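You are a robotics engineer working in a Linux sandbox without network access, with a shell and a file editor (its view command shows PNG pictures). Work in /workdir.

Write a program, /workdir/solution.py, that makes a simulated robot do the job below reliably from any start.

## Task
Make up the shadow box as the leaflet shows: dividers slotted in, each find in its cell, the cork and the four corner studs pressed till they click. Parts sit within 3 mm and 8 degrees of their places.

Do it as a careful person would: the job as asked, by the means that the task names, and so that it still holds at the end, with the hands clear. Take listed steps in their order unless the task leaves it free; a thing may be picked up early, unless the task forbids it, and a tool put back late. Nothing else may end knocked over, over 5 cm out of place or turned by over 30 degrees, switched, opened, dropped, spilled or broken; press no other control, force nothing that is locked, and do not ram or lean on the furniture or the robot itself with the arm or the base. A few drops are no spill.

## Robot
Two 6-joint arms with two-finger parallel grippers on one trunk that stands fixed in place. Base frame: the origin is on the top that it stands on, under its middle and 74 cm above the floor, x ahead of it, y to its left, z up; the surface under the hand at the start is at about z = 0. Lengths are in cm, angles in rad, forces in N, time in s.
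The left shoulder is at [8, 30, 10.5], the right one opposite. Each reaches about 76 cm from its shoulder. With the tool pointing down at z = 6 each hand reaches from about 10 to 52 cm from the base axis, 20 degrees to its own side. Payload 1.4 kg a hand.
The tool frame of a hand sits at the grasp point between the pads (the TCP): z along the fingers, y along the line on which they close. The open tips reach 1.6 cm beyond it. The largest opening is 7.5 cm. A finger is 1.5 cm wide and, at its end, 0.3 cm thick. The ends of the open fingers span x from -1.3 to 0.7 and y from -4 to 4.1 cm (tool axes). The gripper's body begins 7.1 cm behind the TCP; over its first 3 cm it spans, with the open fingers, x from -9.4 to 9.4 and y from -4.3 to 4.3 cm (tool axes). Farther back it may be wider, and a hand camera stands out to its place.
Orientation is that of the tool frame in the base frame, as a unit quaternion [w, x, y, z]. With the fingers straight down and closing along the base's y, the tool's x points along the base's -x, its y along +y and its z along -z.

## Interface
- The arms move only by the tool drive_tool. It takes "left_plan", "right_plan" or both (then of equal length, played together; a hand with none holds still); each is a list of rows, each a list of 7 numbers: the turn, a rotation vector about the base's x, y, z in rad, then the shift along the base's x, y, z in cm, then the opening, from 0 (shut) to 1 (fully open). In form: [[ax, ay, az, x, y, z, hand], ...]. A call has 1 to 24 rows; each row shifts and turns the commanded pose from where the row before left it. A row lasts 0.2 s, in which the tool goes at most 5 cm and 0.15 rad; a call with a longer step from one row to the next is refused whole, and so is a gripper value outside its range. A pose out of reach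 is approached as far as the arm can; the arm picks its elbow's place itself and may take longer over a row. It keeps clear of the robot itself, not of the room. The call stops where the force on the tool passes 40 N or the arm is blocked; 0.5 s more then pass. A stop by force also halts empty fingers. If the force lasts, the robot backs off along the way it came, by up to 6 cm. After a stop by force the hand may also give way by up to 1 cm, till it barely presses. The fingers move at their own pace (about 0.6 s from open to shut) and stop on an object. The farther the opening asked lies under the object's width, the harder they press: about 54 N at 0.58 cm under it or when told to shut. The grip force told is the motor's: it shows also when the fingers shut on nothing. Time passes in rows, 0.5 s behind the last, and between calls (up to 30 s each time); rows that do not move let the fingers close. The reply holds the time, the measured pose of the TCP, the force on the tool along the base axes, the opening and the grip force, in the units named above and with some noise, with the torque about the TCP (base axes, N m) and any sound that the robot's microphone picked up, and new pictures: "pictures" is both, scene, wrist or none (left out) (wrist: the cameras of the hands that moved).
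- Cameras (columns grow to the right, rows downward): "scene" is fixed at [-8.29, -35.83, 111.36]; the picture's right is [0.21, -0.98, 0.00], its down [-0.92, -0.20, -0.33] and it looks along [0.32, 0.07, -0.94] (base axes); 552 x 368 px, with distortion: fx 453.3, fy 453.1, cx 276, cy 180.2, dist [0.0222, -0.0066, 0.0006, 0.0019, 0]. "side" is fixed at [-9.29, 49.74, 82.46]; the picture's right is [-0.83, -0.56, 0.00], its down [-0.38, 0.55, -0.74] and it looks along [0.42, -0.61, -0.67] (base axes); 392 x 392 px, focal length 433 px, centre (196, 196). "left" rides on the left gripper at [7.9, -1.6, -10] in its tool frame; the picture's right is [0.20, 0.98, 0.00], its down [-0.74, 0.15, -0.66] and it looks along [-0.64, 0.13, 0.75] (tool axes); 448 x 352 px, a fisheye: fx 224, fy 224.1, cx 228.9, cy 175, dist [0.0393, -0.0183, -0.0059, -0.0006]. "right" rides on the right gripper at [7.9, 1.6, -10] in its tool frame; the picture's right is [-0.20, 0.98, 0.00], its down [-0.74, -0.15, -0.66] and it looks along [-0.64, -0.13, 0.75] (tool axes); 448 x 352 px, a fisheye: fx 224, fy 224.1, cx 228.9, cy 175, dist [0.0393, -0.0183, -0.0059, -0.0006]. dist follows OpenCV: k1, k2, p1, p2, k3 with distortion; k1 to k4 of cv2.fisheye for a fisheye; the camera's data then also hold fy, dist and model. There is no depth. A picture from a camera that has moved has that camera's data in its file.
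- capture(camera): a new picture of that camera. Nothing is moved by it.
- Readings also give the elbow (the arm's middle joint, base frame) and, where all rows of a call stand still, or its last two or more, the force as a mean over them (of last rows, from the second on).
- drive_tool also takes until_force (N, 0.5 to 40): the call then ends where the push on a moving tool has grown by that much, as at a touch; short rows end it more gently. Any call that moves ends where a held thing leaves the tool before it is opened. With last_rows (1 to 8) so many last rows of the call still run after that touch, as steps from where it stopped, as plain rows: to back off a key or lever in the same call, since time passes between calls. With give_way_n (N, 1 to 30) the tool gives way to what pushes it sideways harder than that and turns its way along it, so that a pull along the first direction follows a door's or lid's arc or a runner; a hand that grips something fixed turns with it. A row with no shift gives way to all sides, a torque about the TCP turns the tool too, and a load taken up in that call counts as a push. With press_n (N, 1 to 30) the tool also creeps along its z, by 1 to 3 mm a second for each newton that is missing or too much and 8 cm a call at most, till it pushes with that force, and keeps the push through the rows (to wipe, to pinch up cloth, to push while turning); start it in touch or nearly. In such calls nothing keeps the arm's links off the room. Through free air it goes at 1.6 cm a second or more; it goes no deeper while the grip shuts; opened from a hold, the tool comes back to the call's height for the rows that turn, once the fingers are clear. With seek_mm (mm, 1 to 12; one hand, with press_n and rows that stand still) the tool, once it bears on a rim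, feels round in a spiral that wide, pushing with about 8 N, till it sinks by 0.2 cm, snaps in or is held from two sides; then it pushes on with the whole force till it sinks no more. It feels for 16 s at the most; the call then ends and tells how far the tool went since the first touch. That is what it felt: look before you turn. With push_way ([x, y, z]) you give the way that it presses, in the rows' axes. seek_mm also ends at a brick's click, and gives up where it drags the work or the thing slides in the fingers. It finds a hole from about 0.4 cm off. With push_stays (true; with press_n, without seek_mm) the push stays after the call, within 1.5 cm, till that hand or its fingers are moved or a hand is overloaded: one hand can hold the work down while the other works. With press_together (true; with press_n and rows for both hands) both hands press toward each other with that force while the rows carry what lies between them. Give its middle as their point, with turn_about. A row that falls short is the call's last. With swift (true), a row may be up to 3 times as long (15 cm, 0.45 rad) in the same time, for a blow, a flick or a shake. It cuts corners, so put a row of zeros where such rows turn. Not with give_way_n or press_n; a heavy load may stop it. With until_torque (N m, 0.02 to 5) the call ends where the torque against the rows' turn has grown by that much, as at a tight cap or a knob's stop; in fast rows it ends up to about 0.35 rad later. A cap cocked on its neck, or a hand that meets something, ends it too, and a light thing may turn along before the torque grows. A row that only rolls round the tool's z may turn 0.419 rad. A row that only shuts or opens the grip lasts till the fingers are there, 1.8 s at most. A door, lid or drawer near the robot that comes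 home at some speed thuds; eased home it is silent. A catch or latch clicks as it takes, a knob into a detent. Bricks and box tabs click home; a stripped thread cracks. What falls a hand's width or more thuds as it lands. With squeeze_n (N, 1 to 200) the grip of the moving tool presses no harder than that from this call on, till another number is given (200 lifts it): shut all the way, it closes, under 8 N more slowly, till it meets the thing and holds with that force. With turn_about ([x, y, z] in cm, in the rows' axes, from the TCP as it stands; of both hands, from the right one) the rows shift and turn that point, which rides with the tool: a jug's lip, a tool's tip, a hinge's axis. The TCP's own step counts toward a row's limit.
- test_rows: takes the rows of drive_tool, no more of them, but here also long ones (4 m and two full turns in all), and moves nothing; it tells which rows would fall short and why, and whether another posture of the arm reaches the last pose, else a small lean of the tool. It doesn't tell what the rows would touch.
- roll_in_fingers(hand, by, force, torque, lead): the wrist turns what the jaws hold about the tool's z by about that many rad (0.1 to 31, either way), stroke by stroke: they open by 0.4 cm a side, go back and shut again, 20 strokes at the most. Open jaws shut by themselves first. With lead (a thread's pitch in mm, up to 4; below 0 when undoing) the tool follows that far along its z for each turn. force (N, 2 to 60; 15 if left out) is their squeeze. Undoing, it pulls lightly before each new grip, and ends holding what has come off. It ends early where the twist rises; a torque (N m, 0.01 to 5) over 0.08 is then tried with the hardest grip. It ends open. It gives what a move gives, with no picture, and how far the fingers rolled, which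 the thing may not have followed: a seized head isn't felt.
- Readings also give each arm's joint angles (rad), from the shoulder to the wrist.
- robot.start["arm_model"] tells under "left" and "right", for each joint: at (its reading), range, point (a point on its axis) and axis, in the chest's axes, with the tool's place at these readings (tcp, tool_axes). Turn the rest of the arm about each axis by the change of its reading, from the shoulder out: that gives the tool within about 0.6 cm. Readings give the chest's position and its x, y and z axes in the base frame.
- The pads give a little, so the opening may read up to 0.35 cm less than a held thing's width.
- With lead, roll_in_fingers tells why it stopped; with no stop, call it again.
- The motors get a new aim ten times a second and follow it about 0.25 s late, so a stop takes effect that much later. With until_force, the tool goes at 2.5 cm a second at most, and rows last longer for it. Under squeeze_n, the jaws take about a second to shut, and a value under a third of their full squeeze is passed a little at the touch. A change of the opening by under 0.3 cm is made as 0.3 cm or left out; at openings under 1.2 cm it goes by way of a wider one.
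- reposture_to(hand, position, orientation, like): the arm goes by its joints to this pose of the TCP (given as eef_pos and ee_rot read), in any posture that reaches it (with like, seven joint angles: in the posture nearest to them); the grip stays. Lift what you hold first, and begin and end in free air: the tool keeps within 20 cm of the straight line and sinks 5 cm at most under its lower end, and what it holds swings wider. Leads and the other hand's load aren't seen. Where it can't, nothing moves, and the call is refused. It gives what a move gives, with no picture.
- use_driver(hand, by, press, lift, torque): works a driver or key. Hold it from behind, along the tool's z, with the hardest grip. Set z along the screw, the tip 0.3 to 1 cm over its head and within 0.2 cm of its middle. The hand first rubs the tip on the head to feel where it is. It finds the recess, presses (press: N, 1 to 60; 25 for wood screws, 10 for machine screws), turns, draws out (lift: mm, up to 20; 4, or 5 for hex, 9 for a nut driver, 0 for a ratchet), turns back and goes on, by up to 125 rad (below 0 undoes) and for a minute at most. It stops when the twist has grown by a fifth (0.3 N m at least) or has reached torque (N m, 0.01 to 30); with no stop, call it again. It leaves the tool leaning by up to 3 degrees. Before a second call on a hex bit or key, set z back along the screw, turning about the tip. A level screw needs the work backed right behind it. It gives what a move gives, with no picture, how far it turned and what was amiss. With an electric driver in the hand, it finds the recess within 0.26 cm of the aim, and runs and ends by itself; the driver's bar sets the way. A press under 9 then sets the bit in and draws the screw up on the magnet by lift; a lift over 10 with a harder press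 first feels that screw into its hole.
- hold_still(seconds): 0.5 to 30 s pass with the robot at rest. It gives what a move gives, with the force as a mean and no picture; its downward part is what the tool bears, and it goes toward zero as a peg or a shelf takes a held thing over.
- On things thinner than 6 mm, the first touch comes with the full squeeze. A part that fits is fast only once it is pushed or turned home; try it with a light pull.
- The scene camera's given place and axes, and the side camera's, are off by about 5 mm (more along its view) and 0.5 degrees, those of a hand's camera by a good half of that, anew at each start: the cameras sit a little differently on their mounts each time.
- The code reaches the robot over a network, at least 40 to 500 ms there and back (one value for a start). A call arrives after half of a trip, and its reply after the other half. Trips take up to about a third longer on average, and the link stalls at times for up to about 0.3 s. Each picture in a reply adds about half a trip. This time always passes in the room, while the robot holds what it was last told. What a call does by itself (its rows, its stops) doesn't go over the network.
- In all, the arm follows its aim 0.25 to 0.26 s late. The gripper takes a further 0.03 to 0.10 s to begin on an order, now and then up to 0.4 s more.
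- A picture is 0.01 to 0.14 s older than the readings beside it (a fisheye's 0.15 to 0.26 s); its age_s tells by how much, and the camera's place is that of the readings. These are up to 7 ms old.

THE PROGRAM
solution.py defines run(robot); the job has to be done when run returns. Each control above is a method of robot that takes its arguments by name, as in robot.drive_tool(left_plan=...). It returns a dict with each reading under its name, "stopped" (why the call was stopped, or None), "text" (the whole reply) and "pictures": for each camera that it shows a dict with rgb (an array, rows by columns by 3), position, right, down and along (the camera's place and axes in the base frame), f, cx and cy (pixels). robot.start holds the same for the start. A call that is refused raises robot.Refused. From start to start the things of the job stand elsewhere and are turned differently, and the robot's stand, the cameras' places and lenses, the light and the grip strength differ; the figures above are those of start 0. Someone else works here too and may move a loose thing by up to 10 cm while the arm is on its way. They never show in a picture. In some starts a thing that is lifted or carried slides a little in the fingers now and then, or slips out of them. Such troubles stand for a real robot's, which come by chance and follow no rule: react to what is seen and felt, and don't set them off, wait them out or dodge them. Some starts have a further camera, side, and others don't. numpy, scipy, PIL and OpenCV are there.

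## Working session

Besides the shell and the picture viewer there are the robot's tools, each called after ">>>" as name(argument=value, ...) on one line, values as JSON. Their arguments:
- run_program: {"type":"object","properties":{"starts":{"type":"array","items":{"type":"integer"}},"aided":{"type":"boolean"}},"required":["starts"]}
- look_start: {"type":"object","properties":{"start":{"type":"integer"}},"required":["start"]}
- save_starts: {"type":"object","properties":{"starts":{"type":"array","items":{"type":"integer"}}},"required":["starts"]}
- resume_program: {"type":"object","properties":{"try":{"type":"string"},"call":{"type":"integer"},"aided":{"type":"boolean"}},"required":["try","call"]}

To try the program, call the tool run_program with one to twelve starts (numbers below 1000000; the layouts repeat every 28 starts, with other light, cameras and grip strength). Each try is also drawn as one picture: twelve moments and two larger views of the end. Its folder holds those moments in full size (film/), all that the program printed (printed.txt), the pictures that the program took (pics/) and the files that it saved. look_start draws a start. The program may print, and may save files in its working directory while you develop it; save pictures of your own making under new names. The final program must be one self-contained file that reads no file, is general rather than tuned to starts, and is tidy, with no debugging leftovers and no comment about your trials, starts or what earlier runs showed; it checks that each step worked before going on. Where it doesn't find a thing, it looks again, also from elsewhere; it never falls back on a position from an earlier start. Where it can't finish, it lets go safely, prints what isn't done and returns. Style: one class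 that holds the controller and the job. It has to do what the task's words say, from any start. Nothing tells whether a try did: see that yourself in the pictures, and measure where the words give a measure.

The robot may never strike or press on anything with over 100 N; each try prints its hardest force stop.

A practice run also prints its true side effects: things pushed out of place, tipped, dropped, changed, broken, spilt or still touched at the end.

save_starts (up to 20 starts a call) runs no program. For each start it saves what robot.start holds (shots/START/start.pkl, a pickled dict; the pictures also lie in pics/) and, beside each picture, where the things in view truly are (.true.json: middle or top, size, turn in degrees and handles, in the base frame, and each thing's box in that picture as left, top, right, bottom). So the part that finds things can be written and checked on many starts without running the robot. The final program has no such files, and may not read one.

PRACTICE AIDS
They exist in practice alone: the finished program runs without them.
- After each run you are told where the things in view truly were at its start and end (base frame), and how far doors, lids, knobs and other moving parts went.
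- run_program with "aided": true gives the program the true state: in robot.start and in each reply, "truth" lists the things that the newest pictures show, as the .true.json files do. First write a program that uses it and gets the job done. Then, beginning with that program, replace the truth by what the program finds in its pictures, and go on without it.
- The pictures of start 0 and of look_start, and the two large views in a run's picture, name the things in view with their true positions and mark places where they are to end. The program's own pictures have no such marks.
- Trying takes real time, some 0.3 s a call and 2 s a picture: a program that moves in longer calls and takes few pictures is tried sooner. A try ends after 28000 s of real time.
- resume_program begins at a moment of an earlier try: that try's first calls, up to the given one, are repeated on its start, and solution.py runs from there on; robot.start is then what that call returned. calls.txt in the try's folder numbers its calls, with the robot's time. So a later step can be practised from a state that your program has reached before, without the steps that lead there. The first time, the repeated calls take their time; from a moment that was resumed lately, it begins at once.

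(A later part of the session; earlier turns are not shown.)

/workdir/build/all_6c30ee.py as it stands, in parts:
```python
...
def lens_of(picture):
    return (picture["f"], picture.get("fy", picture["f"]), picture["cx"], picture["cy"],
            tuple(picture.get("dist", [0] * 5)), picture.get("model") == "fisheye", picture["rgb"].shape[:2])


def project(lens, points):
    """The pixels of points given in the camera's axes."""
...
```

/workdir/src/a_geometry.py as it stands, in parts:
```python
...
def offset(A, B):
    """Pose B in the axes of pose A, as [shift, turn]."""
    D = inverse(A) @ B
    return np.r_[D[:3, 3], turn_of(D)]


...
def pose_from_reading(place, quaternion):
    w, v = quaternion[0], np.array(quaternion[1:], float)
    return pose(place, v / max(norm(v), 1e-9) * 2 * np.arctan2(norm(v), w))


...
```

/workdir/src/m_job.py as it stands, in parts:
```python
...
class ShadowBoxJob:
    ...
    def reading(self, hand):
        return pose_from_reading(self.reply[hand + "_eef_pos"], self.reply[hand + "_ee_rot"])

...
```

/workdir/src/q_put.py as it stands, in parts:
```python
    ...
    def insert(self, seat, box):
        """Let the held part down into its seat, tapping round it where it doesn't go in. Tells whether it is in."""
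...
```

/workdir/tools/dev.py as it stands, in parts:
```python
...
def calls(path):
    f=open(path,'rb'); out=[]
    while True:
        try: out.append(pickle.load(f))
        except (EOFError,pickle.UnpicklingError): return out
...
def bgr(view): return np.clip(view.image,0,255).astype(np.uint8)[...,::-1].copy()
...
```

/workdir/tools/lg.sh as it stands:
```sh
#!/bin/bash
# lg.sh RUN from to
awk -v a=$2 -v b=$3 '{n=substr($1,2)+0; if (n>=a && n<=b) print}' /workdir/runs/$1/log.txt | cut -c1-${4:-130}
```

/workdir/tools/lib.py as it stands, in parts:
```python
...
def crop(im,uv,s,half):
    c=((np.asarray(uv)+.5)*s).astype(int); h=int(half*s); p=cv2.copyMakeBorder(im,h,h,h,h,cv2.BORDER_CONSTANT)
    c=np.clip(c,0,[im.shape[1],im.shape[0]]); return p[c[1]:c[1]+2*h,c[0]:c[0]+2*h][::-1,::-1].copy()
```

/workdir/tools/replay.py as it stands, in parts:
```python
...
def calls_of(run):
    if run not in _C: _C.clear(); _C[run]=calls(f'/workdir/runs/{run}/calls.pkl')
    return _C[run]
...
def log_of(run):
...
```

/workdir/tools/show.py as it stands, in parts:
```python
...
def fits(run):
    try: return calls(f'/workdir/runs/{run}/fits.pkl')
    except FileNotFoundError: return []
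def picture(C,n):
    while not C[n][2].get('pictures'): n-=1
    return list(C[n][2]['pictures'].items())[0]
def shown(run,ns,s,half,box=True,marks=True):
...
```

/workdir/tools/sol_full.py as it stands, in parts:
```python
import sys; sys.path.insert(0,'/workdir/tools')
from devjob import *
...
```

```bash
cd /workdir; tools/lg.sh 026_start84 478 596 | cut -c1-110 | grep -v "glide press \(6\|12\|18\) "
```

```text
#479 t930  measure mask 0.89 [-0.06 -0.05 0.00 0.02]
#480 t933  settle True n 1 err [-0.04 -0.19 0.16] 
#481 t934  glide feel_table  err [0.04 -0.03 0.47] F [0 -1 4] 
#481 t934  table -0.08
#484 t940  settle True n 3 err [-0.04 -0.11 -0.08] 
#485 t943  close True 3.0 20.4 [-0.00 -0.07 0.08]
#486 t944  glide rise  err [-0.08 -0.08 -0.65] F [1 2 0] 
#486 t944  held merit 0.72 [-0.21 0.01 -0.01] [12 -0 1]  
#486 t944 pick True
#489 t951  box share 0.81 n 325 [-0.23 -0.03 -0.03] [-1 1 7]
#489 t951  held merit 0.80 [-0.01 -0.00 -0.01] [9 -0 0]  
#490 t953  settle True n 1 err [0.12 -0.00 0.13] miss [-0.12 0.01 1.05] 5
#491 t953  box share 0.83 n 261 [-0.02 -0.01 -0.03] [-1 2 -1]
#491 t953  held merit 0.90 [-0.00 -0.00 -0.01] [7 -0 -0]  miss [-0.10 -0.08 1.05] 9
#492 t956  settle True n 1 err [0.02 -0.06 0.05] miss [-0.03 0.06 0.82] -1
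#493 t958  glide lower_to  err [0.00 0.00 0.33] F [-0 1 4] miss [-0.01 -0.00 0.05] 1
#494 t959  glide work_in 3 err [0.01 -0.01 0.47] F [1 1 9] miss [-0.02 0.01 0.02] 1
#494 t959 insert True miss [-0.02 0.01 0.02] 1
#495 t960  glide ease  err [-0.05 0.02 0.05] F [1 1 2] 
#497 t962  glide rise  err [-0.24 -0.08 -0.72] F [-1 -1 -1] 
#497 t962  box share 0.79 n 308 [-0.06 -0.08 0.04] [-2 2 3]
#497 t962 SEATED mask rating 0.88 share 0.88 n 121 [0.06 0.03 0.03] [24 -7 1]
#497 t962 PLAN corner stud right lean 10 cost 1.5 w1.2/3.2 lead 0 gap 13.4 from [27 -2] to [20 -7] 
#500 t970  measure corner stud 0.89 [-0.13 0.09 0.01 -0.00]
#501 t972  settle True n 1 err [-0.14 0.05 -0.07] 
#502 t974  glide feel_table  err [-0.01 0.06 0.64] F [-0 1 5] 
#502 t974  table 0.09
#506 t982  settle True n 4 err [-0.05 0.00 -0.14] 
#507 t983  close True 1.16 54.2 [0.03 0.04 0.15]
#508 t985  glide rise  err [-0.08 -0.19 -0.63] F [-0 -1 -0] 
#508 t985  held merit 0.69 [-0.01 0.01 0.00] [-0 0 0]  
#508 t985 pick True
#510 t987  box share 0.87 n 185 [-0.05 0.02 -0.03] [-1 6 -0]
#510 t987  held merit 1.00 [-0.01 0.00 0.00] [-0 0 0]  
#511 t989  settle True n 1 err [0.01 -0.03 -0.01] miss [0.02 0.02 1.00] -4
#512 t989  box share 0.89 n 173 [0.08 0.02 -0.02] [-1 6 -5]
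#512 t989  held merit 1.00 [0.02 -0.00 -0.00] [0 -0 -0]  miss [0.03 -0.08 0.98] 2
#513 t992  settle True n 1 err [-0.08 -0.06 0.01] miss [0.08 -0.05 0.87] 1
#514 t993  glide lower_to  err [-0.01 -0.02 0.34] F [-0 -0 5] miss [0.02 -0.00 0.15] 1
#518 t999  glide press 21.5 err [-0.17 -0.27 -0.10] F [0 1 25] miss [0.33 -0.03 -0.30] 2
#519 t1000  glide press 25 err [-0.22 -0.30 -0.29] F [-1 0 25] miss [0.39 -0.06 -0.49] 2
#520 t1002  glide press 29 err [-0.24 -0.31 -0.32] F [-1 2 32] miss [0.40 -0.08 -0.52] 2
#521 t1003  glide ease  err [0.18 0.30 0.56] F [-1 -1 6] miss [0.02 -0.06 0.04] 3
#522 t1003  box share 0.94 n 171 [-0.01 -0.03 -0.09] [-4 7 2]
#522 t1003  held merit 1.00 [0.00 0.00 0.00] [-0 0 0]  miss [-0.01 -0.00 0.07] -0
#523 t1006 drive True None ['heard: snap']
#524 t1007  settle True n 2 err [0.02 -0.06 -0.13] miss [0.06 0.04 0.73] 1
#525 t1009  glide lower_to  err [0.02 0.05 0.30] F [-1 1 1] miss [-0.05 0.00 0.11] -1
#529 t1015  glide press 21.5 err [-0.09 -0.07 0.14] F [-0 1 23] miss [0.09 -0.04 -0.06] -0
#530 t1016  glide press 25 err [-0.19 -0.26 -0.19] F [-1 0 25] miss [0.33 -0.05 -0.39] -2
#531 t1018  glide press 29 err [-0.22 -0.29 -0.26] F [-1 1 28] miss [0.37 -0.06 -0.46] -2
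#532 t1019  glide ease  err [0.24 0.30 0.57] F [-0 -1 1] miss [-0.04 0.02 0.11] -2
#533 t1019  box share 0.92 n 164 [-0.01 0.03 -0.01] [0 7 1]
#533 t1019  held merit 0.77 [0.02 -0.01 -0.00] [-0 0 -0]  miss [0.00 -0.01 0.08] -1
#535 t1023  settle True n 2 err [-0.08 -0.06 -0.01] miss [0.16 -0.05 0.85] 3
#536 t1025  glide lower_to  err [-0.00 0.13 0.27] F [-1 -0 3] miss [-0.04 -0.06 0.08] 5
#540 t1031  glide press 21.5 err [-0.10 -0.00 0.06] F [-1 -0 24] miss [0.12 -0.09 -0.14] 2
#541 t1032  glide press 25 err [-0.21 -0.20 -0.23] F [-0 1 26] miss [0.36 -0.10 -0.44] 2
#542 t1033  glide press 29 err [-0.22 -0.22 -0.31] F [-2 1 30] miss [0.38 -0.10 -0.52] 2
#543 t1035  glide ease  err [0.19 0.30 0.55] F [-1 -2 3] miss [-0.01 -0.07 0.04] 2
#544 t1035  box share 0.92 n 162 [-0.05 -0.03 -0.08] [-3 7 1]
#544 t1035  held merit 0.92 [-0.00 -0.00 0.00] [-0 0 -0]  miss [0.01 -0.01 0.08] 2
#546 t1039  settle True n 2 err [0.02 0.01 0.05] miss [-0.09 0.01 0.91] -2
#547 t1041  glide lower_to  err [0.03 0.14 0.32] F [0 0 2] miss [-0.22 -0.04 0.13] 1
#551 t1046  glide press 21.5 err [-0.10 -0.03 0.08] F [-1 1 24] miss [-0.01 -0.08 -0.12] -2
#552 t1048  glide press 25 err [-0.19 -0.17 -0.24] F [-1 1 26] miss [0.17 -0.09 -0.44] -2
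#553 t1049  glide press 29 err [-0.21 -0.19 -0.27] F [-1 -0 29] miss [0.20 -0.10 -0.47] -1
#554 t1050  glide ease  err [0.18 0.34 0.57] F [0 1 4] miss [-0.23 -0.09 0.10] -1
#555 t1050  box share 0.88 n 162 [-0.24 -0.05 -0.07] [-2 10 -4]
#555 t1050  held merit 0.78 [0.01 -0.00 -0.00] [-0 0 0]  miss [-0.00 0.00 0.06] 4
#556 t1053  settle True n 1 err [-0.08 0.03 -0.05] miss [0.01 -0.02 0.81] 3
#557 t1054  glide lower_to  err [0.02 0.18 0.28] F [1 1 2] miss [-0.18 0.00 0.09] 2
#561 t1060  glide press 21.5 err [-0.15 -0.02 0.04] F [-1 2 22] miss [0.08 -0.06 -0.16] 3
#562 t1062  glide press 25 err [-0.25 -0.09 -0.18] F [0 2 26] miss [0.19 -0.11 -0.38] 3
#563 t1063  glide press 29 err [-0.24 -0.14 -0.30] F [0 2 28] miss [0.25 -0.08 -0.50] 3
#564 t1064  glide ease  err [0.22 0.31 0.56] F [-1 -1 2] miss [-0.17 -0.02 0.06] 3
#565 t1064  box share 0.85 n 152 [-0.23 -0.01 -0.04] [-2 7 -4]
#565 t1064  held merit 0.92 [-0.00 0.00 0.00] [-0 0 0]  miss [-0.01 -0.00 0.06] 6
#566 t1067  settle True n 1 err [0.03 -0.04 0.12] miss [0.02 -0.03 0.98] -5
#567 t1069  glide lower_to  err [0.03 0.20 0.29] F [2 2 3] miss [-0.20 -0.14 0.10] -2
#571 t1074  glide press 21.5 err [0.01 0.04 0.03] F [-2 -0 23] miss [-0.05 -0.09 -0.17] 2
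#572 t1076  glide press 25 err [-0.15 -0.11 -0.21] F [0 2 25] miss [0.18 -0.15 -0.41] 4
#573 t1077  glide press 29 err [-0.17 -0.13 -0.31] F [-0 0 30] miss [0.20 -0.16 -0.51] 4
#574 t1079  glide ease  err [0.23 0.30 0.58] F [0 0 4] miss [-0.21 -0.09 0.07] 2
#575 t1079  box share 0.85 n 162 [-0.30 -0.05 -0.07] [-2 9 -6]
#575 t1079  held merit 0.92 [0.00 0.00 -0.00] [-0 0 0]  miss [0.01 -0.01 0.08] 7
#576 t1081  settle True n 1 err [-0.02 -0.00 -0.07] miss [0.15 -0.01 0.79] 5
#577 t1083  glide lower_to  err [0.11 0.16 0.30] F [-0 2 2] miss [-0.07 0.03 0.11] 3
#581 t1088  glide press 21.5 err [0.00 0.05 0.10] F [-1 -0 24] miss [0.08 -0.02 -0.10] 3
#582 t1090  glide press 25 err [-0.15 -0.14 -0.26] F [-1 1 26] miss [0.34 -0.07 -0.46] 5
#583 t1091  glide press 29 err [-0.15 -0.17 -0.30] F [0 0 29] miss [0.37 -0.06 -0.50] 5
#584 t1093  glide ease  err [0.17 0.35 0.59] F [-1 -0 2] miss [-0.06 -0.07 0.09] 6
#585 t1093  box share 0.86 n 160 [-0.21 -0.05 -0.06] [-4 8 -1]
#585 t1093  held merit 0.99 [0.00 0.00 -0.00] [-0 0 -0]  miss [-0.00 -0.01 0.07] 6
#588 t1099  settle True n 3 err [-0.03 0.11 0.05] miss [-0.23 -0.08 0.91] 2
#589 t1101  glide lower_to  err [0.09 0.27 0.28] F [-2 2 3] miss [-0.44 -0.06 0.09] 2
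#593 t1106  glide press 21.5 err [-0.01 0.15 0.09] F [-1 0 23] miss [-0.28 -0.10 -0.11] 4
#594 t1108  glide press 25 err [-0.14 -0.05 -0.17] F [-1 1 25] miss [-0.03 -0.12 -0.37] 4
#595 t1109  glide press 29 err [-0.17 -0.08 -0.30] F [-1 3 29] miss [0.01 -0.13 -0.50] 4
#596 t1111  glide ease  err [0.24 0.31 0.57] F [-2 2 2] miss [-0.42 -0.07 0.08] 1
```

```bash
cd /workdir; mkdir -p /tmp/w; cat > /tmp/w/snapstat.py <<'E'
import sys; sys.path.insert(0,'/workdir/tools')
from replay import *
def f(a,n=2): return '['+' '.join(f'%5.{n}f'%x for x in np.ravel(a))+']'
for d in sorted(glob.glob('/workdir/runs/02[456]_*')):
    run=d.split('/')[-1]
    if not os.path.exists(d+'/calls.pkl'): continue
    C=calls_of(run); L={n:(k,h) for n,t,k,h in log_of(run)}
    for n,c in enumerate(C):
        if 'snap' in c[2].get('text','') and n>0 and n+2<len(C):
            k,h=L.get(n,(None,None))
            if k is None: continue
            a,b=c[2],C[n+1][2]
            if h+'_force' not in b: continue
            A,B=[pose_from_reading(x[h+'_eef_pos'],x[h+'_ee_rot']) for x in (a,b)]
            o=offset(A,B)
            heard=[re.findall('heard: (.*)',C[m][2].get('text','')) for m in range(n+1,min(n+4,len(C)))]
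            print(run[2:].replace('_start','/'),n,k.name[-4:],h[0],'F',f(a[h+'_force'],0),'->',f(b[h+'_force'],0),'dp',f(B[:3,3]-A[:3,3]),'rot',f(o[3:]*1e3,0),heard if any(heard) else '')
E
cd /tmp/w; python snapstat.py | cut -c1-150
```

```text
4/66 254 cork r F [   -3    -1    18] -> [   -0    -0     2] dp [-0.15  0.10  0.26] rot [   -8     4    -2] 
4/66 421 stud r F [   -0     0    14] -> [   -3    -2     2] dp [ 0.03  0.09  0.15] rot [   -2    -3    -2] 
4/66 444 stud r F [   -0     2    18] -> [    3     6     2] dp [ 0.07  0.07  0.30] rot [   -5   -10     2] 
4/66 469 stud l F [   -1     1    15] -> [   -3     2    -0] dp [ 0.06  0.02  0.09] rot [    6    -2    -2] 
4/66 489 stud l F [   -1     1    16] -> [   -2     5    -3] dp [ 0.02 -0.10  0.27] rot [    6   -13    -3] 
4/67 225 cork r F [   -1    -0    19] -> [   -0    -0     2] dp [-0.13  0.02  0.34] rot [   -5    15     2] 
4/67 381 stud r F [   -1     0    16] -> [   -0     1     3] dp [ 0.04  0.02  0.15] rot [   -5    -4    -4] 
4/67 406 stud l F [   -0     1    30] -> [    2     0     5] dp [ 0.32 -0.23  0.69] rot [   -2   -25    -1] 
4/67 428 stud l F [   -2     1    19] -> [   -1     1    -1] dp [ 0.07 -0.09  0.36] rot [    2    -8    -2] [['pop'], [], []]
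4/67 459 stud l F [   -1     2    15] -> [   -1     1     2] dp [-0.07 -0.13  0.18] rot [    3    10     2] [['pop'], [], []]
4/69 219 cork r F [   -1    -1    20] -> [    2     0     3] dp [-0.04  0.01  0.23] rot [   -4    -2     2] 
4/69 453 stud r F [   -0     1    14] -> [   -0     0     2] dp [ 0.02  0.02  0.15] rot [   -5    -3     0] 
4/69 476 stud l F [   -1    -0    19] -> [   -2     1     0] dp [ 0.12  0.00  0.23] rot [   -0    -6     1] 
4/69 498 stud r F [    1     1    15] -> [    0     0     3] dp [ 0.13  0.04  0.14] rot [   -2    -9     2] 
4/69 523 stud l F [   -1     2    17] -> [   -2     4    -2] dp [ 0.30 -0.27  0.48] rot [    7   -27    -9] 
4/70 265 cork r F [    0     0    15] -> [    0     0     4] dp [-0.04  0.03  0.25] rot [   -4     4    -2] 
4/70 472 stud r F [    0     1    16] -> [   -2    -2     1] dp [ 0.07  0.02  0.18] rot [   -2    -4     2] 
4/70 589 stud l F [    0     0    14] -> [    2    -3     2] dp [ 0.10 -0.04  0.22] rot [    1    -7    -2] 
4/70 696 stud l F [   -0    -1    19] -> [   -2     6    -1] dp [ 0.23 -0.32  0.63] rot [   10   -22    -3] 
4/70 750 stud r F [   -1     1    16] -> [   -1     1     3] dp [ 0.00 -0.08  0.21] rot [    2    -1    -2] 
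4/71 216 cork l F [    2    -1    21] -> [    0    -1     3] dp [-0.04  0.06  0.20] rot [    4    -1     2] 
4/71 410 stud l F [    0    -0    22] -> [    2    -2     3] dp [ 0.07 -0.12  0.19] rot [   -1    -6     0] 
4/71 429 stud l F [   -1    -1    13] -> [    3    -2     4] dp [-0.14  0.11  0.19] rot [   -5     6     2] 
4/71 450 stud l F [    1    -1    17] -> [   -1     1     3] dp [ 0.09  0.04  0.15] rot [   10    -3     2] 
4/71 568 stud l F [    2    -2    15] -> [   -2     2    -0] dp [ 0.07 -0.02  0.09] rot [    1    -5     2] 
4/74 419 cork r F [    1     1    21] -> [    0     0     4] dp [-0.08 -0.05  0.21] rot [   -6     1     2] 
4/75 252 cork l F [   -2     0    19] -> [   -2     1     2] dp [-0.02  0.01  0.26] rot [    6    -2     2] 
4/75 435 stud l F [    1    -0    19] -> [    0    -2     4] dp [ 0.15 -0.06  0.22] rot [    4    -6    -2] 
4/75 604 stud l F [   -1     0    20] -> [    2    -0     3] dp [ 0.10  0.04  0.20] rot [   -3    -3     3] 
4/75 624 stud l F [   -2    -0    16] -> [    2    -0     2] dp [-0.11 -0.12  0.15] rot [    3    10    -0] 
4/75 648 stud l F [   -1     1    16] -> [   -1    -0    -1] dp [-0.17 -0.04  0.48] rot [   15    14     2] 
4/77 213 cork l F [   -1     1    20] -> [   -1     1     2] dp [-0.04  0.03  0.20] rot [    0    -0     2] 
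4/77 376 stud l F [   -1     1    15] -> [   -1     2    -0] dp [ 0.06 -0.05  0.11] rot [   -0    -4     0] 
4/77 397 stud l F [    0    -1    15] -> [    2    -2     3] dp [-0.12  0.14  0.17] rot [   -2     7    -0] 
4/77 418 stud l F [   -0     0    17] -> [   -0     0     2] dp [-0.10 -0.10  0.17] rot [    0     9    -2] 
4/77 444 stud r F [   -0     2    16] -> [    4     5     3] dp [ 0.11 -0.02  0.48] rot [   -2   -12    -1] 
4/78 243 cork r F [    0     1    18] -> [   -3    -4    -1] dp [ 0.04  0.00  0.27] rot [   -7    -8    -2] 
4/78 407 stud l F [    0    -0    15] -> [   -1    -1     2] dp [ 0.03 -0.03  0.10] rot [    6    -1    -1] 
4/78 427 stud l F [    1    -1    14] -> [    1    -2     4] dp [ 0.08  0.00  0.05] rot [   -1    -4     2] 
4/78 448 stud l F [   -1     1    15] -> [   -2    -1    -0] dp [-0.09 -0.07  0.12] rot [    3     8    -2] 
4/78 523 stud l F [    2    -1    28] -> [   -1    -0     2] dp [ 0.22 -0.29  0.93] rot [   28    15     4] [['pop'], ['snap'], []]
4/78 525 stud l F [   -2    -0     2] -> [    4    -4     1] dp [ 0.01  0.22  2.62] rot [   -9     0     6] 
6/104 272 cork r F [    0     0    22] -> [   -0     0     3] dp [ 0.04 -0.13  0.14] rot [   -3    -3    -0] 
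6/104 449 stud r F [   -0     0    16] -> [   -0     1     4] dp [ 0.03  0.04  0.12] rot [   -5    -3     2] 
6/104 472 stud l F [   -1     1    14] -> [    0    -3     3] dp [ 0.07  0.00  0.16] rot [    9    -6     4] 
6/104 497 stud r F [    0     1    18] -> [    1     1     3] dp [ 0.06 -0.10  0.08] rot [    1    -4     2] 
6/104 525 stud r F [    1    -3    13] -> [    3    -3    10] dp [-0.02  0.01  0.00] rot [   -1    16     3] 
6/107 227 cork r F [    1     1    19] -> [    0     0     4] dp [-0.05 -0.04  0.29] rot [   -1     2     2] 
6/107 422 stud l F [   -1     0    13] -> [   -2     1    -1] dp [ 0.09  0.00  0.11] rot [    1    -5     2] 
6/107 444 stud l F [   -1     1    18] -> [    0    -3    -1] dp [ 0.14 -0.08  0.30] rot [    2   -11    -2] 
6/107 468 stud r F [    0     1    20] -> [   -2    -1     1] dp [ 0.11 -0.02  0.28] rot [    4    -5    -3] 
6/107 492 stud l F [   -0    -0    15] -> [   -0     0     1] dp [ 0.10  0.01  0.07] rot [   -4     0     0] 
6/108 314 cork r F [   -1    -0    21] -> [    2     5     3] dp [ 0.14 -0.12  0.49] rot [    2    -6     3] 
6/108 513 stud l F [   -2    -1    16] -> [   -1     1     1] dp [-0.06 -0.10  0.14] rot [    0    -4     2] 
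6/108 534 stud l F [   -1     1    16] -> [   -2     0     3] dp [ 0.05  0.16  0.13] rot [   -1     9     4] 
6/108 554 stud l F [    0     0    13] -> [    3    -1     1] dp [ 0.03 -0.09  0.15] rot [    4    -4     4] 
6/108 573 stud l F [   -0    -0    20] -> [    0    -1     3] dp [ 0.29 -0.12  0.37] rot [    1   -17    -2] 
6/109 224 cork l F [    1    -1    20] -> [    2     0     3] dp [ 0.04 -0.10  0.15] rot [    4    -9     2] 
6/109 430 stud l F [    0     1    17] -> [    0     0     3] dp [-0.10 -0.04  0.12] rot [    3     8    -2] 
6/109 450 stud l F [    0    -0    14] -> [   -1     3     0] dp [-0.01 -0.09  0.12] rot [    3    -3     2] 
6/109 469 stud l F [   -0     0    15] -> [   -2     1     1] dp [ 0.14  0.00  0.11] rot [    4    -7    -2] 
6/109 491 stud l F [   -0     0    13] -> [   -2     2    -0] dp [ 0.05 -0.19  0.14] rot [    5    -9     0] 
6/110 235 cork r F [   -1    -0    20] -> [   -0    -0     3] dp [-0.09  0.03  0.45] rot [  -14     6    -2] 
6/110 406 stud l F [    0    -0    16] -> [    2    -2     4] dp [-0.04 -0.08  0.18] rot [    4    -5     2] 
6/110 467 stud l F [   -2     0    16] -> [    1    -1     4] dp [ 0.12  0.11  0.12] rot [   -1    -2    -3] 
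6/110 517 stud l F [   -0     0    19] -> [   -0     2     2] dp [ 0.21 -0.24  0.36] rot [   -0   -15    -1] 
6/110 543 stud l F [   -1     2    19] -> [    1    -1     2] dp [-0.07 -0.08  0.19] rot [    7     6    -4] 
6/84 352 cork r F [   -0     0    19] -> [   -1    -0     2] dp [ 0.13  0.19  0.33] rot [   -3    21     1] 
6/84 523 stud r F [    0     1    -2] -> [   -0     1    -1] dp [ 0.18  0.12  0.20] rot [    3    -5    -0] 
6/84 677 stud r F [   -2    -2    14] -> [    0     0     3] dp [-0.03  0.09  0.11] rot [   -1    -3    -2] 
6/84 701 stud l F [    1     1    18] -> [   -2     2    -1] dp [ 0.10 -0.01  0.24] rot [    2    -5    -2] 
6/84 723 stud r F [   -0     1    21] -> [    2     0     2] dp [-0.01 -0.09  0.16] rot [    6     2    -2] 
6/84 808 stud r F [   -0    -1    18] -> [   -0     0     2] dp [-0.12  0.08  0.16] rot [   -3     8     2] 
6/86 229 cork r F [   -1     0    16] -> [   -1    -2    -1] dp [-0.01  0.05  0.25] rot [   -3   -11     2] 
6/86 417 stud l F [   -1     1    15] -> [    1    -0    -0] dp [ 0.05 -0.10  0.20] rot [    2    -5     2] 
6/86 436 stud l F [    0     1    17] -> [    2     0     1] dp [-0.10 -0.12  0.17] rot [    3     8     2] 
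6/86 458 stud l F [    2    -1    15] -> [   -1    -1     3] dp [ 0.00  0.06  0.20] rot [   -5    -2    -3] 
6/86 480 stud l F [   -2     1    18] -> [   -1     2     2] dp [ 0.08 -0.07  0.33] rot [   -0    -6     3] 
6/88 312 cork r F [    0     0    22] -> [   -1    -0     4] dp [ 0.10 -0.13  0.16] rot [   -0     0    -3] 
6/89 258 cork r F [   -1     2    19] -> [   -0    -2     0] dp [-0.10 -0.06  0.29] rot [   -1    -3    -1] 
6/89 458 stud l F [   -0     1    14] -> [   -0    -4     3] dp [-0.02 -0.05  0.14] rot [   15    -1     0] 
6/89 480 stud l F [    1    -1    15] -> [   -2    -1     0] dp [ 0.07 -0.03  0.07] rot [    2    -5    -2] 
6/89 500 stud l F [   -1    -1    18] -> [    1     0    -0] dp [ 0.10  0.08  0.12] rot [   -7     8     5] 
6/89 569 stud l F [    0    -2    15] -> [   -3     3     0] dp [ 0.15 -0.13  0.18] rot [  -10     5     2] 
6/93 246 cork r F [    0     0    22] -> [    2     4     2] dp [ 0.01  0.10  0.38] rot [   -3   -18     2] 
6/93 439 stud l F [    0    -1    16] -> [   -1    -2     3] dp [-0.07 -0.06  0.10] rot [    3     0     4] 
6/93 458 stud l F [   -0    -1    15] -> [   -3     0     0] dp [ 0.08 -0.01  0.05] rot [    3    -7     1] 
6/93 477 stud l F [    1    -1    16] -> [    1    -3     3] dp [ 0.02 -0.05  0.14] rot [   10     3     2] 
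6/96 431 cork r F [    0     2    20] -> [   -2    -2     1] dp [ 0.13 -0.13  0.22] rot [   -1     4    -2] 
6/96 610 stud r F [    1     1    18] -> [    0    -0    -0] dp [ 0.10  0.04  0.09] rot [   -0    -3     4] 
6/96 636 stud l F [    1    -2    19] -> [   -5     5    -2] dp [ 0.29 -0.25  0.20] rot [    8   -21    -2] 
6/96 835 stud r F [    0     1    18] -> [   -2    -1     1] dp [ 0.11 -0.05  0.22] rot [   -4    -3    -2] 
```

```bash
cd /workdir; cat tools/show.py; ls runs/024_start67 | grep -v snap_; ls runs/024_start67/film; tools/lg.sh 024_start67 360 418 | cut -c1-110
```

```text
# show.py RUN out.png scale half n1 n2 ... : pictures of calls with the logged fits
from dev import *
def fits(run):
    try: return calls(f'/workdir/runs/{run}/fits.pkl')
    except FileNotFoundError: return []
def picture(C,n):
    while not C[n][2].get('pictures'): n-=1
    return list(C[n][2]['pictures'].items())[0]
def shown(run,ns,s,half,box=True,marks=True):
    C=calls(f'/workdir/runs/{run}/calls.pkl'); F=fits(run); out=[]
    for n in ns:
        name,p=picture(C,n); v=Record(image=p['rgb'].astype(np.float32),lens=lens_of(p)); v.clear=np.full(v.image.shape[:2],255,np.uint8)
        im=cv2.resize(bgr(v),None,fx=s,fy=s,interpolation=cv2.INTER_CUBIC); c=project(v.lens,inverse(CAMERA[name])[:3,3]+[0,0,0]) if name in HANDS else (200,180)
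        c=project(v.lens,apply(inverse(CAMERA[name]),[0,0,1.8]))
        for m,nm,hand,gr,items in F:
            if m==n and marks:
                v.clear=clear_pixels(v.lens,np.eye(4),np.empty((0,4)),gr)
                for it,col in zip(items,[(255,255,0),(0,255,255)]):
                    if it and (box or col[0]): draw(v,it[0],it[1],s,it[2],im,col,r=9)
                if nm=='seated': c=project(v.lens,items[0][1][:3,3])
        im=crop(im,c,s,half) if half else im[::-1,::-1].copy()
        cv2.putText(im,str(n),(3,14),0,.5,(255,255,255),1); out.append(im)
    return out
if __name__=='__main__':
    run,s,half,cols=sys.argv[1],float(sys.argv[2]),int(sys.argv[3]),int(sys.argv[4])
    ims=shown(run,[int(a) for a in sys.argv[5:]],s,half,box=not os.environ.get('NOBOX'),marks=not os.environ.get('BARE'))
    while len(ims)%cols: ims.append(ims[0]*0)
    cv2.imwrite('/workdir/v/a.png',np.vstack([np.hstack(ims[i:i+cols]) for i in range(0,len(ims),cols)]))
calls.pkl
calls.txt
film
film.png
fits.pkl
log.txt
pics
printed.txt
solution.py
00_0s.png
01_26s.png
02_64s.png
03_88s.png
04_160s.png
05_199s.png
06_279s.png
07_346s.png
08_478s.png
09_591s.png
10_771s.png
11_841s.png
#360 t638  settle True n 1 err [0.05 0.02 -0.02] miss [-0.05 -0.03 0.75] -3
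#361 t639  glide insert  err [-0.04 -0.07 0.37] F [0 0 4] miss [0.04 0.08 0.08] 5
#362 t641  glide work_in 3 err [-0.04 -0.10 0.48] F [1 2 6] miss [0.04 0.11 0.02] 5
#362 t641 insert True miss [0.04 0.11 0.02] 5
#363 t642  glide ease  err [-0.02 0.01 0.10] F [-0 1 1] 
#365 t644  glide rise  err [-0.05 -0.04 -0.53] F [0 -2 -1] 
#365 t644  box share 0.79 n 286 [0.04 -0.00 -0.06] [-5 2 1]
#365 t644 SEATED mask rating 0.88 share 0.88 n 120 [0.07 0.01 0.02] [18 -4 1]
#365 t644 PLAN corner stud right lean 10 cost 1.5 w1.2/3.2 lead 0 gap 13.6 from [37 -19] to [32 -14] 
#368 t652  measure corner stud 1.00 [-0.20 -0.05 -0.03 -0.00]
#369 t654  settle True n 1 err [-0.01 0.03 0.00] 
#370 t656  glide feel_table  err [-0.08 -0.01 0.43] F [0 0 6] 
#370 t656  table -0.12
#371 t658  settle True n 1 err [0.00 -0.02 -0.04] 
#372 t659  close True 1.17 58.1 [0.03 0.01 0.06]
#373 t660  glide rise  err [-0.14 -0.13 -0.57] F [-0 -0 -1] 
#373 t660  held merit 0.84 n 11 [0.04 0.01 -0.01] [-0 1 0]  
#373 t660 pick True
#375 t663  box share 0.85 n 249 [-0.02 -0.20 -0.06] [-5 0 3]
#375 t663  held merit 1.00 n 14 [0.01 0.00 -0.00] [-0 1 -0]  
#376 t665  settle True n 1 err [-0.02 0.01 0.09] miss [0.01 -0.01 1.10] -3
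#377 t665  box share 0.84 n 210 [0.08 0.09 -0.07] [-2 0 -4]
#377 t665  held merit 1.00 n 13 [0.03 -0.00 -0.01] [-0 0 0]  miss [0.01 -0.17 1.10] 4
#378 t667  settle True n 1 err [-0.08 -0.00 -0.06] miss [0.06 -0.05 0.80] -0
#379 t669  glide insert  err [0.02 -0.04 0.32] F [-1 0 4] miss [0.01 0.04 0.13] 2
#380 t670  glide press 6 err [-0.01 -0.04 0.24] F [-0 0 10] miss [0.03 0.01 0.04] 3
#381 t671 drive True None ['heard: snap']
#381 t671  glide press 12 err [-0.08 -0.03 0.10] F [-1 0 16] miss [0.08 -0.04 -0.10] 4
#381 t671 insert True miss [0.08 -0.04 -0.10] 4
#382 t672  glide ease  err [0.04 0.02 0.14] F [-0 1 3] 
#384 t675  glide rise  err [-0.08 -0.13 -0.54] F [-1 -1 -0] 
#384 t675  box share 0.91 n 241 [0.07 0.03 -0.06] [-5 -2 -0]
#384 t675 SEATED corner stud rating 0.76 share 0.76 n 13 [0.00 -0.04 -0.00] [-0 -0 0]
#384 t675 PLAN corner stud left lean 10 cost 1.5 w1.2/3.2 lead 0 gap 3.7 from [12 3] to [35 10] 
#389 t689  measure corner stud 0.82 [0.11 -0.16 0.04 0.00]
#390 t691  settle True n 1 err [-0.07 0.12 -0.06] 
#391 t692  glide feel_table  err [-0.06 0.05 0.78] F [-1 0 9] 
#391 t692  table 0.23
#393 t696  settle True n 2 err [-0.05 0.08 -0.01] 
#394 t697  close True 1.17 57.7 [0.04 -0.17 0.11]
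#395 t699  glide rise  err [0.11 0.12 -0.48] F [0 -0 -0] 
#395 t699  held merit 1.00 n 13 [-0.01 0.00 0.00] [1 0 0]  
#395 t699 pick True
#397 t702  box share 0.88 n 185 [-0.19 0.02 -0.12] [-3 1 10]
#397 t702  held merit 1.00 n 13 [0.01 0.00 -0.00] [1 0 0]  
#398 t704  settle True n 1 err [0.01 0.17 -0.07] miss [0.08 -0.14 0.94] -3
#399 t704  box share 0.87 n 149 [-0.03 0.06 -0.07] [-2 -2 3]
#399 t704  held merit 0.91 n 11 [0.03 0.00 -0.01] [0 0 0]  miss [0.13 -0.15 0.93] -2
#400 t706  settle True n 1 err [0.02 0.04 -0.00] miss [0.01 -0.04 0.85] 4
#401 t707  glide insert  err [0.01 -0.03 0.27] F [-0 -0 3] miss [-0.03 0.02 0.08] -4
#402 t709  glide press 6 err [-0.02 -0.03 0.20] F [1 -1 9] miss [-0.00 0.04 0.01] -4
#403 t710  glide press 12 err [-0.06 -0.03 0.07] F [1 2 13] miss [0.03 0.06 -0.12] -6
#404 t712  glide press 18 err [-0.07 0.03 0.03] F [0 -0 21] miss [0.06 0.03 -0.17] -4
#405 t713  glide press 24 err [-0.27 0.15 -0.19] F [0 0 26] miss [0.31 0.05 -0.39] -4
#406 t714 drive True None ['heard: snap']
#406 t714  glide press 29 err [-0.39 0.17 -0.52] F [-0 1 30] miss [0.43 0.10 -0.72] -6
#406 t714 insert True miss [0.43 0.10 -0.72] -6
#407 t716  glide ease  err [0.31 -0.23 0.69] F [2 0 5] 
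#409 t718  glide rise  err [-0.14 0.21 -0.64] F [0 -0 -0] 
#409 t718  box share 0.90 n 156 [0.06 -0.03 -0.10] [-2 0 -1]
#409 t718 SEATED corner stud rating 0.72 share 0.72 n 13 [-0.03 -0.04 0.00] [-0 -0 -0]
#409 t718 PLAN corner stud left lean 10 cost 1.6 w1.2/3.2 lead 0 gap 14.3 from [44 22] to [19 -13] 
#411 t722  measure corner stud 0.89 [0.17 -0.16 -0.06 0.00]
#411 t722  measure corner stud 1.00 [-0.20 0.26 -0.08 -0.00]
#412 t724  settle True n 1 err [-0.02 -0.03 0.08] 
#413 t725  glide feel_table  err [-0.08 0.12 0.30] F [-2 -2 3] 
#414 t726  glide feel_table  err [-0.08 0.13 0.72] F [-1 -0 6] 
#414 t726  table -0.28
#415 t728  settle True n 1 err [0.04 0.05 0.01] 
#416 t729  close True 1.17 57.7 [-0.05 0.01 0.13]
#417 t731  glide rise  err [-0.17 0.09 -0.81] F [0 -0 -1] 
#417 t731  held merit 0.84 n 11 [-0.11 -0.00 0.02] [0 1 0]  
#417 t731 pick True
```

```bash
cd /workdir/tools; cat > /tmp/w/studpics.py <<'E'
import sys; sys.path.insert(0,'/workdir/tools')
from show import *
run=sys.argv[1]; ns=[int(a) for a in sys.argv[2:]]
ims=shown(run,ns,8,28,box=False,marks=True)
C=calls(f'/workdir/runs/{run}/calls.pkl'); F=fits(run); out=[]
for n in ns:
    name,p=picture(C,n); v=Record(image=p['rgb'].astype(np.float32),lens=lens_of(p))
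    it=[x for x in F if x[0]==n and x[1]=='seated'][-1]
    c=project(v.lens,it[4][0][1][:3,3])
    im=cv2.resize(bgr(v),None,fx=6,fy=6,interpolation=cv2.INTER_CUBIC)
    im=crop(im,c,6,22); cv2.putText(im,str(n),(3,14),0,.5,(255,255,255),1); out.append(im)
while len(out)%4: out.append(out[0]*0)
cv2.imwrite('/workdir/v/a.png',np.vstack([np.hstack(out[i:i+4]) for i in range(0,len(out),4)]))
E
python /tmp/w/studpics.py 024_start67 384 409 431 433 440 462 465 469
```

```text
Traceback (most recent call last):
  File "/tmp/w/studpics.py", line 4, in <module>
    ims=shown(run,ns,8,28,box=False,marks=True)
  File "/workdir/tools/show.py", line 19, in shown
    if it and (box or col[0]): draw(v,it[0],it[1],s,it[2],im,col,r=9)
                               ~~~~^^^^^^^^^^^^^^^^^^^^^^^^^^^^^^^^^^
  File "/workdir/tools/lib.py", line 12, in draw
    for u in seen_edges(view,solid,T,others)[1]: cv2.circle(im,tuple(int(v) for v in ((u+.5)*s-.5)*8),r,col,-1,cv2.LINE_AA,3)
             ~~~~~~~~~~^^^^^^^^^^^^^^^^^^^^^
  File "/workdir/build/all_6c30ee.py", line 405, in seen_edges
    for other, where in [*others, *[(thing, T @ seat) for thing, seat in solid.contents]]:
                                                                         ^^^^^^^^^^^^^^
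AttributeError: 'types.SimpleNamespace' object has no attribute 'contents'
```

View /workdir/v/a.png

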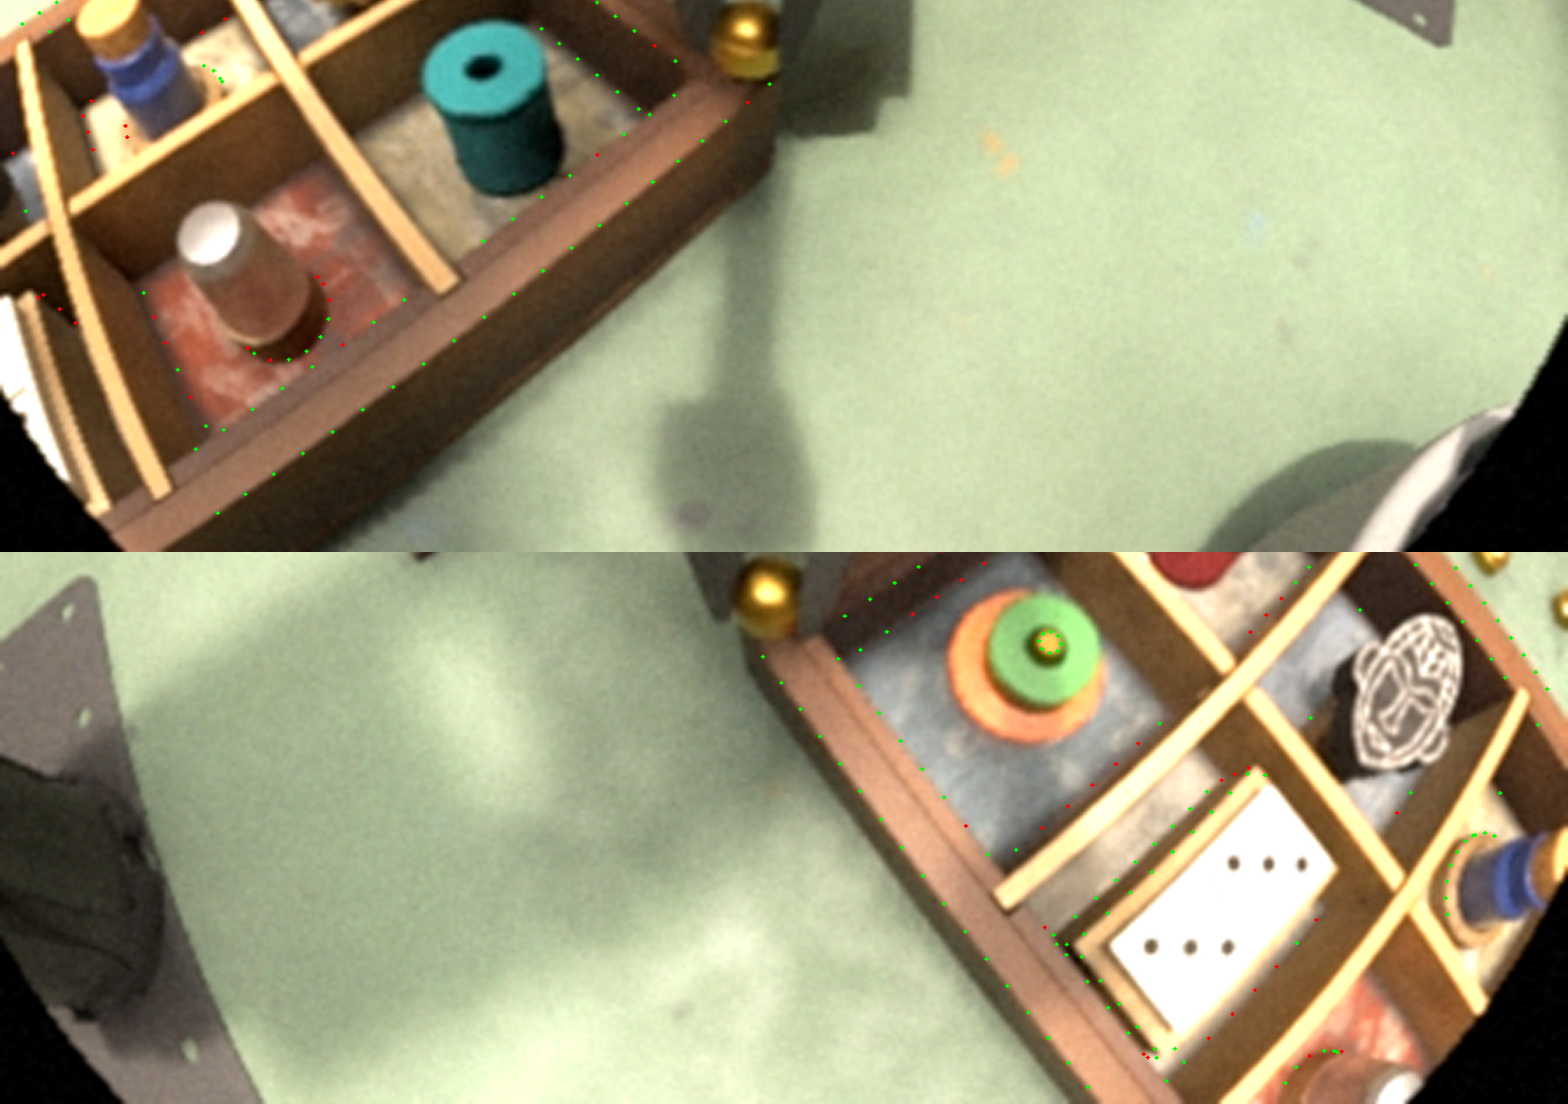

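```bash
cd /workdir/tools; sed -i '/^ims=shown/d' /tmp/w/studpics.py; python /tmp/w/studpics.py 024_start67 384 409 431 433 440 462 465 469
```

```text
(no output)
```

View /workdir/v/a.png

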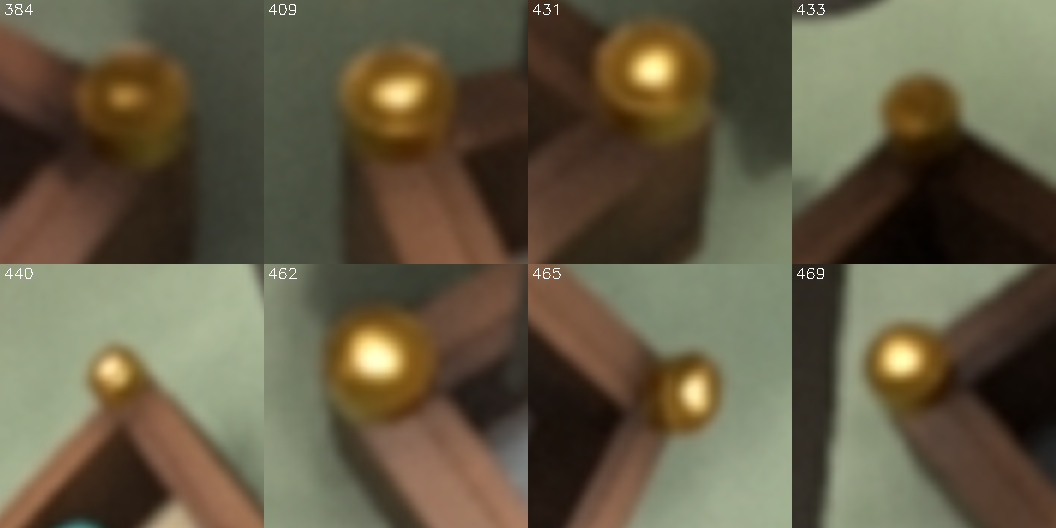

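```bash
cd /workdir; tools/lg.sh 026_start89 503 572 | cut -c1-110 | grep -v "glide press \(6\|12\|18\) " | head -70
```

```text
#503 t1004  glide rise  err [0.10 0.22 -0.24] F [-1 -0 -1] 
#503 t1004  box share 0.81 n 170 [-0.03 -0.11 0.04] [-2 -1 2]
#503 t1004 SEATED corner stud rating 0.75 share 0.75 n 15 [0.00 0.02 0.00] [-1 -1 -0]
#503 t1004 PLAN corner stud left lean 10 cost 4.1 w1.2/3.2 lead 0 gap 18.9 from [50 19] to [40 -0] 
#506 t1015  measure corner stud 1.00 [0.08 -0.12 0.04 0.00]
#507 t1017  settle True n 1 err [0.04 0.03 0.27] 
#508 t1019  glide feel_table  err [0.02 0.01 0.70] F [6 2 3] 
#508 t1019  table 0.15
#511 t1025  settle True n 3 err [0.02 -0.13 0.06] 
#512 t1026  close True 1.15 54.7 [0.00 0.06 0.17]
#513 t1028  glide rise  err [-0.18 0.13 -0.80] F [-2 -0 -0] 
#513 t1028  held merit 0.99 [-0.10 -0.01 -0.02] [0 0 -0]  
#513 t1028 pick True
#516 t1037  box share 0.80 n 219 [0.08 0.15 -0.01] [3 7 -3]
#516 t1037  held merit 0.77 [0.01 0.00 0.00] [0 0 0]  
#517 t1040  settle True n 1 err [-0.04 -0.11 -0.17] miss [-0.07 -0.06 0.84] 2
#518 t1040  box share 0.86 n 203 [-0.06 0.01 -0.00] [2 6 5]
#518 t1040  held merit 0.67 [-0.02 -0.00 -0.00] [0 0 -0]  miss [-0.23 -0.10 0.84] -3
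#521 t1046  settle True n 3 err [0.04 -0.05 -0.03] miss [0.00 -0.07 0.83] 4
#522 t1048  glide lower_to  err [0.07 0.03 0.58] F [1 -2 2] miss [0.08 -0.03 0.39] 6
#522 t1048  BLOCKED excess -0.17 miss [0.08 -0.03 0.39] 6
#523 t1048  box share 0.87 n 193 [-0.03 0.05 0.02] [3 4 3]
#523 t1048  held merit 0.69 [-0.00 0.01 -0.00] [-0 -0 0]  miss [0.08 -0.03 0.37] 5
#526 t1055  settle True n 3 err [-0.00 -0.07 0.02] miss [-0.04 -0.06 0.88] 1
#527 t1057  glide lower_to  err [0.03 0.04 0.54] F [2 -3 4] miss [0.05 0.01 0.35] -1
#528 t1062  WIGGLE insert miss [0.11 -0.00 0.35] -1
#528 t1062  BLOCKED excess -0.21 miss [0.11 -0.00 0.35] -1
#529 t1062  box share 0.89 n 187 [0.00 0.02 0.01] [3 3 2]
#529 t1062  held merit 0.69 [-0.00 0.01 -0.00] [-0 -0 0]  miss [0.11 -0.04 0.37] -2
#532 t1068  settle True n 3 err [0.01 0.05 -0.20] miss [0.11 0.04 0.66] -0
#533 t1070  glide lower_to  err [0.05 0.00 0.56] F [1 -3 4] miss [0.11 -0.03 0.37] -0
#534 t1075  WIGGLE insert miss [0.06 -0.07 0.36] 2
#534 t1075  BLOCKED excess -0.20 miss [0.06 -0.07 0.36] 2
#535 t1075  box share 0.86 n 191 [0.01 0.05 -0.02] [4 3 -1]
#535 t1075  held merit 0.67 [0.00 0.00 -0.00] [-0 -0 0]  miss [0.11 -0.04 0.37] 4
#536 t1078  settle True n 1 err [0.03 -0.06 0.04] miss [-0.08 -0.08 0.90] 4
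#537 t1080  glide lower_to  err [0.02 -0.04 1.03] F [0 -2 5] miss [-0.06 -0.07 0.84] -3
#538 t1084  WIGGLE insert miss [-0.06 -0.08 0.85] -5
#538 t1084  BLOCKED excess 0.29 miss [-0.06 -0.08 0.85] -5
#539 t1084  box share 0.88 n 198 [-0.04 -0.04 0.01] [2 2 -2]
#539 t1084  held merit 0.69 [0.02 -0.00 0.00] [0 -0 -0]  miss [-0.07 -0.10 0.85] -4
#542 t1091  settle True n 3 err [0.03 -0.06 -0.04] miss [0.00 0.01 0.82] 2
#543 t1093  glide lower_to  err [0.15 0.05 0.57] F [3 -4 4] miss [0.16 0.03 0.38] 4
#544 t1098  WIGGLE insert miss [0.10 -0.04 0.41] -1
#544 t1098  BLOCKED excess -0.15 miss [0.10 -0.04 0.41] -1
#545 t1098  box share 0.92 n 192 [0.01 -0.00 0.04] [1 2 -0]
#545 t1098  held merit 0.83 [-0.03 0.00 -0.01] [-0 0 0]  miss [0.10 -0.05 0.38] -1
#547 t1103  settle True n 2 err [0.07 -0.07 0.09] miss [0.03 -0.18 0.95] -1
#548 t1104  glide lower_to  err [0.13 0.12 0.52] F [-3 3 3] miss [0.18 -0.03 0.33] 1
#549 t1110  WIGGLE insert miss [0.18 -0.05 0.36] 0
#549 t1110  BLOCKED excess -0.20 miss [0.18 -0.05 0.36] 0
#550 t1110  box share 0.89 n 187 [-0.05 -0.01 0.00] [2 2 1]
#550 t1110  held merit 0.75 [0.00 0.00 0.00] [-0 0 0]  miss [0.11 -0.05 0.39] -1
#552 t1114  settle True n 2 err [0.09 -0.00 -0.05] miss [0.22 -0.05 0.81] 1
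#553 t1116  glide lower_to  err [-0.03 -0.01 0.57] F [1 -2 3] miss [0.11 -0.01 0.38] -1
#554 t1121  WIGGLE insert miss [0.09 -0.03 0.39] -1
#554 t1121  BLOCKED excess -0.17 miss [0.09 -0.03 0.39] -1
#555 t1121  box share 0.91 n 186 [-0.01 -0.00 -0.01] [3 3 1]
#555 t1121  held merit 0.75 [0.01 0.00 0.00] [-0 0 0]  miss [0.12 -0.05 0.38] -1
#558 t1127  settle True n 3 err [0.06 -0.10 0.01] miss [-0.14 -0.13 0.87] 0
#559 t1129  glide lower_to  err [0.05 -0.09 1.03] F [0 -2 5] miss [-0.15 -0.13 0.84] -0
#560 t1134  WIGGLE insert miss [-0.04 -0.16 0.82] -2
#560 t1134  BLOCKED excess 0.26 miss [-0.04 -0.16 0.82] -2
#561 t1134  box share 0.90 n 199 [-0.05 -0.01 -0.02] [3 2 0]
#561 t1134  held merit 0.66 [0.02 -0.00 0.00] [0 0 -0]  miss [-0.06 -0.15 0.84] -2
#565 t1143  settle True n 4 err [0.04 -0.02 -0.23] miss [0.12 0.05 0.63] 1
#566 t1145  glide lower_to  err [0.08 -0.06 0.58] F [2 -2 4] miss [0.13 -0.01 0.39] -1
#567 t1150  WIGGLE insert miss [0.15 -0.05 0.39] -1
#569 t1154 drive True None ['heard: snap']
#569 t1154 insert True miss [-0.00 0.17 0.08] -3
```

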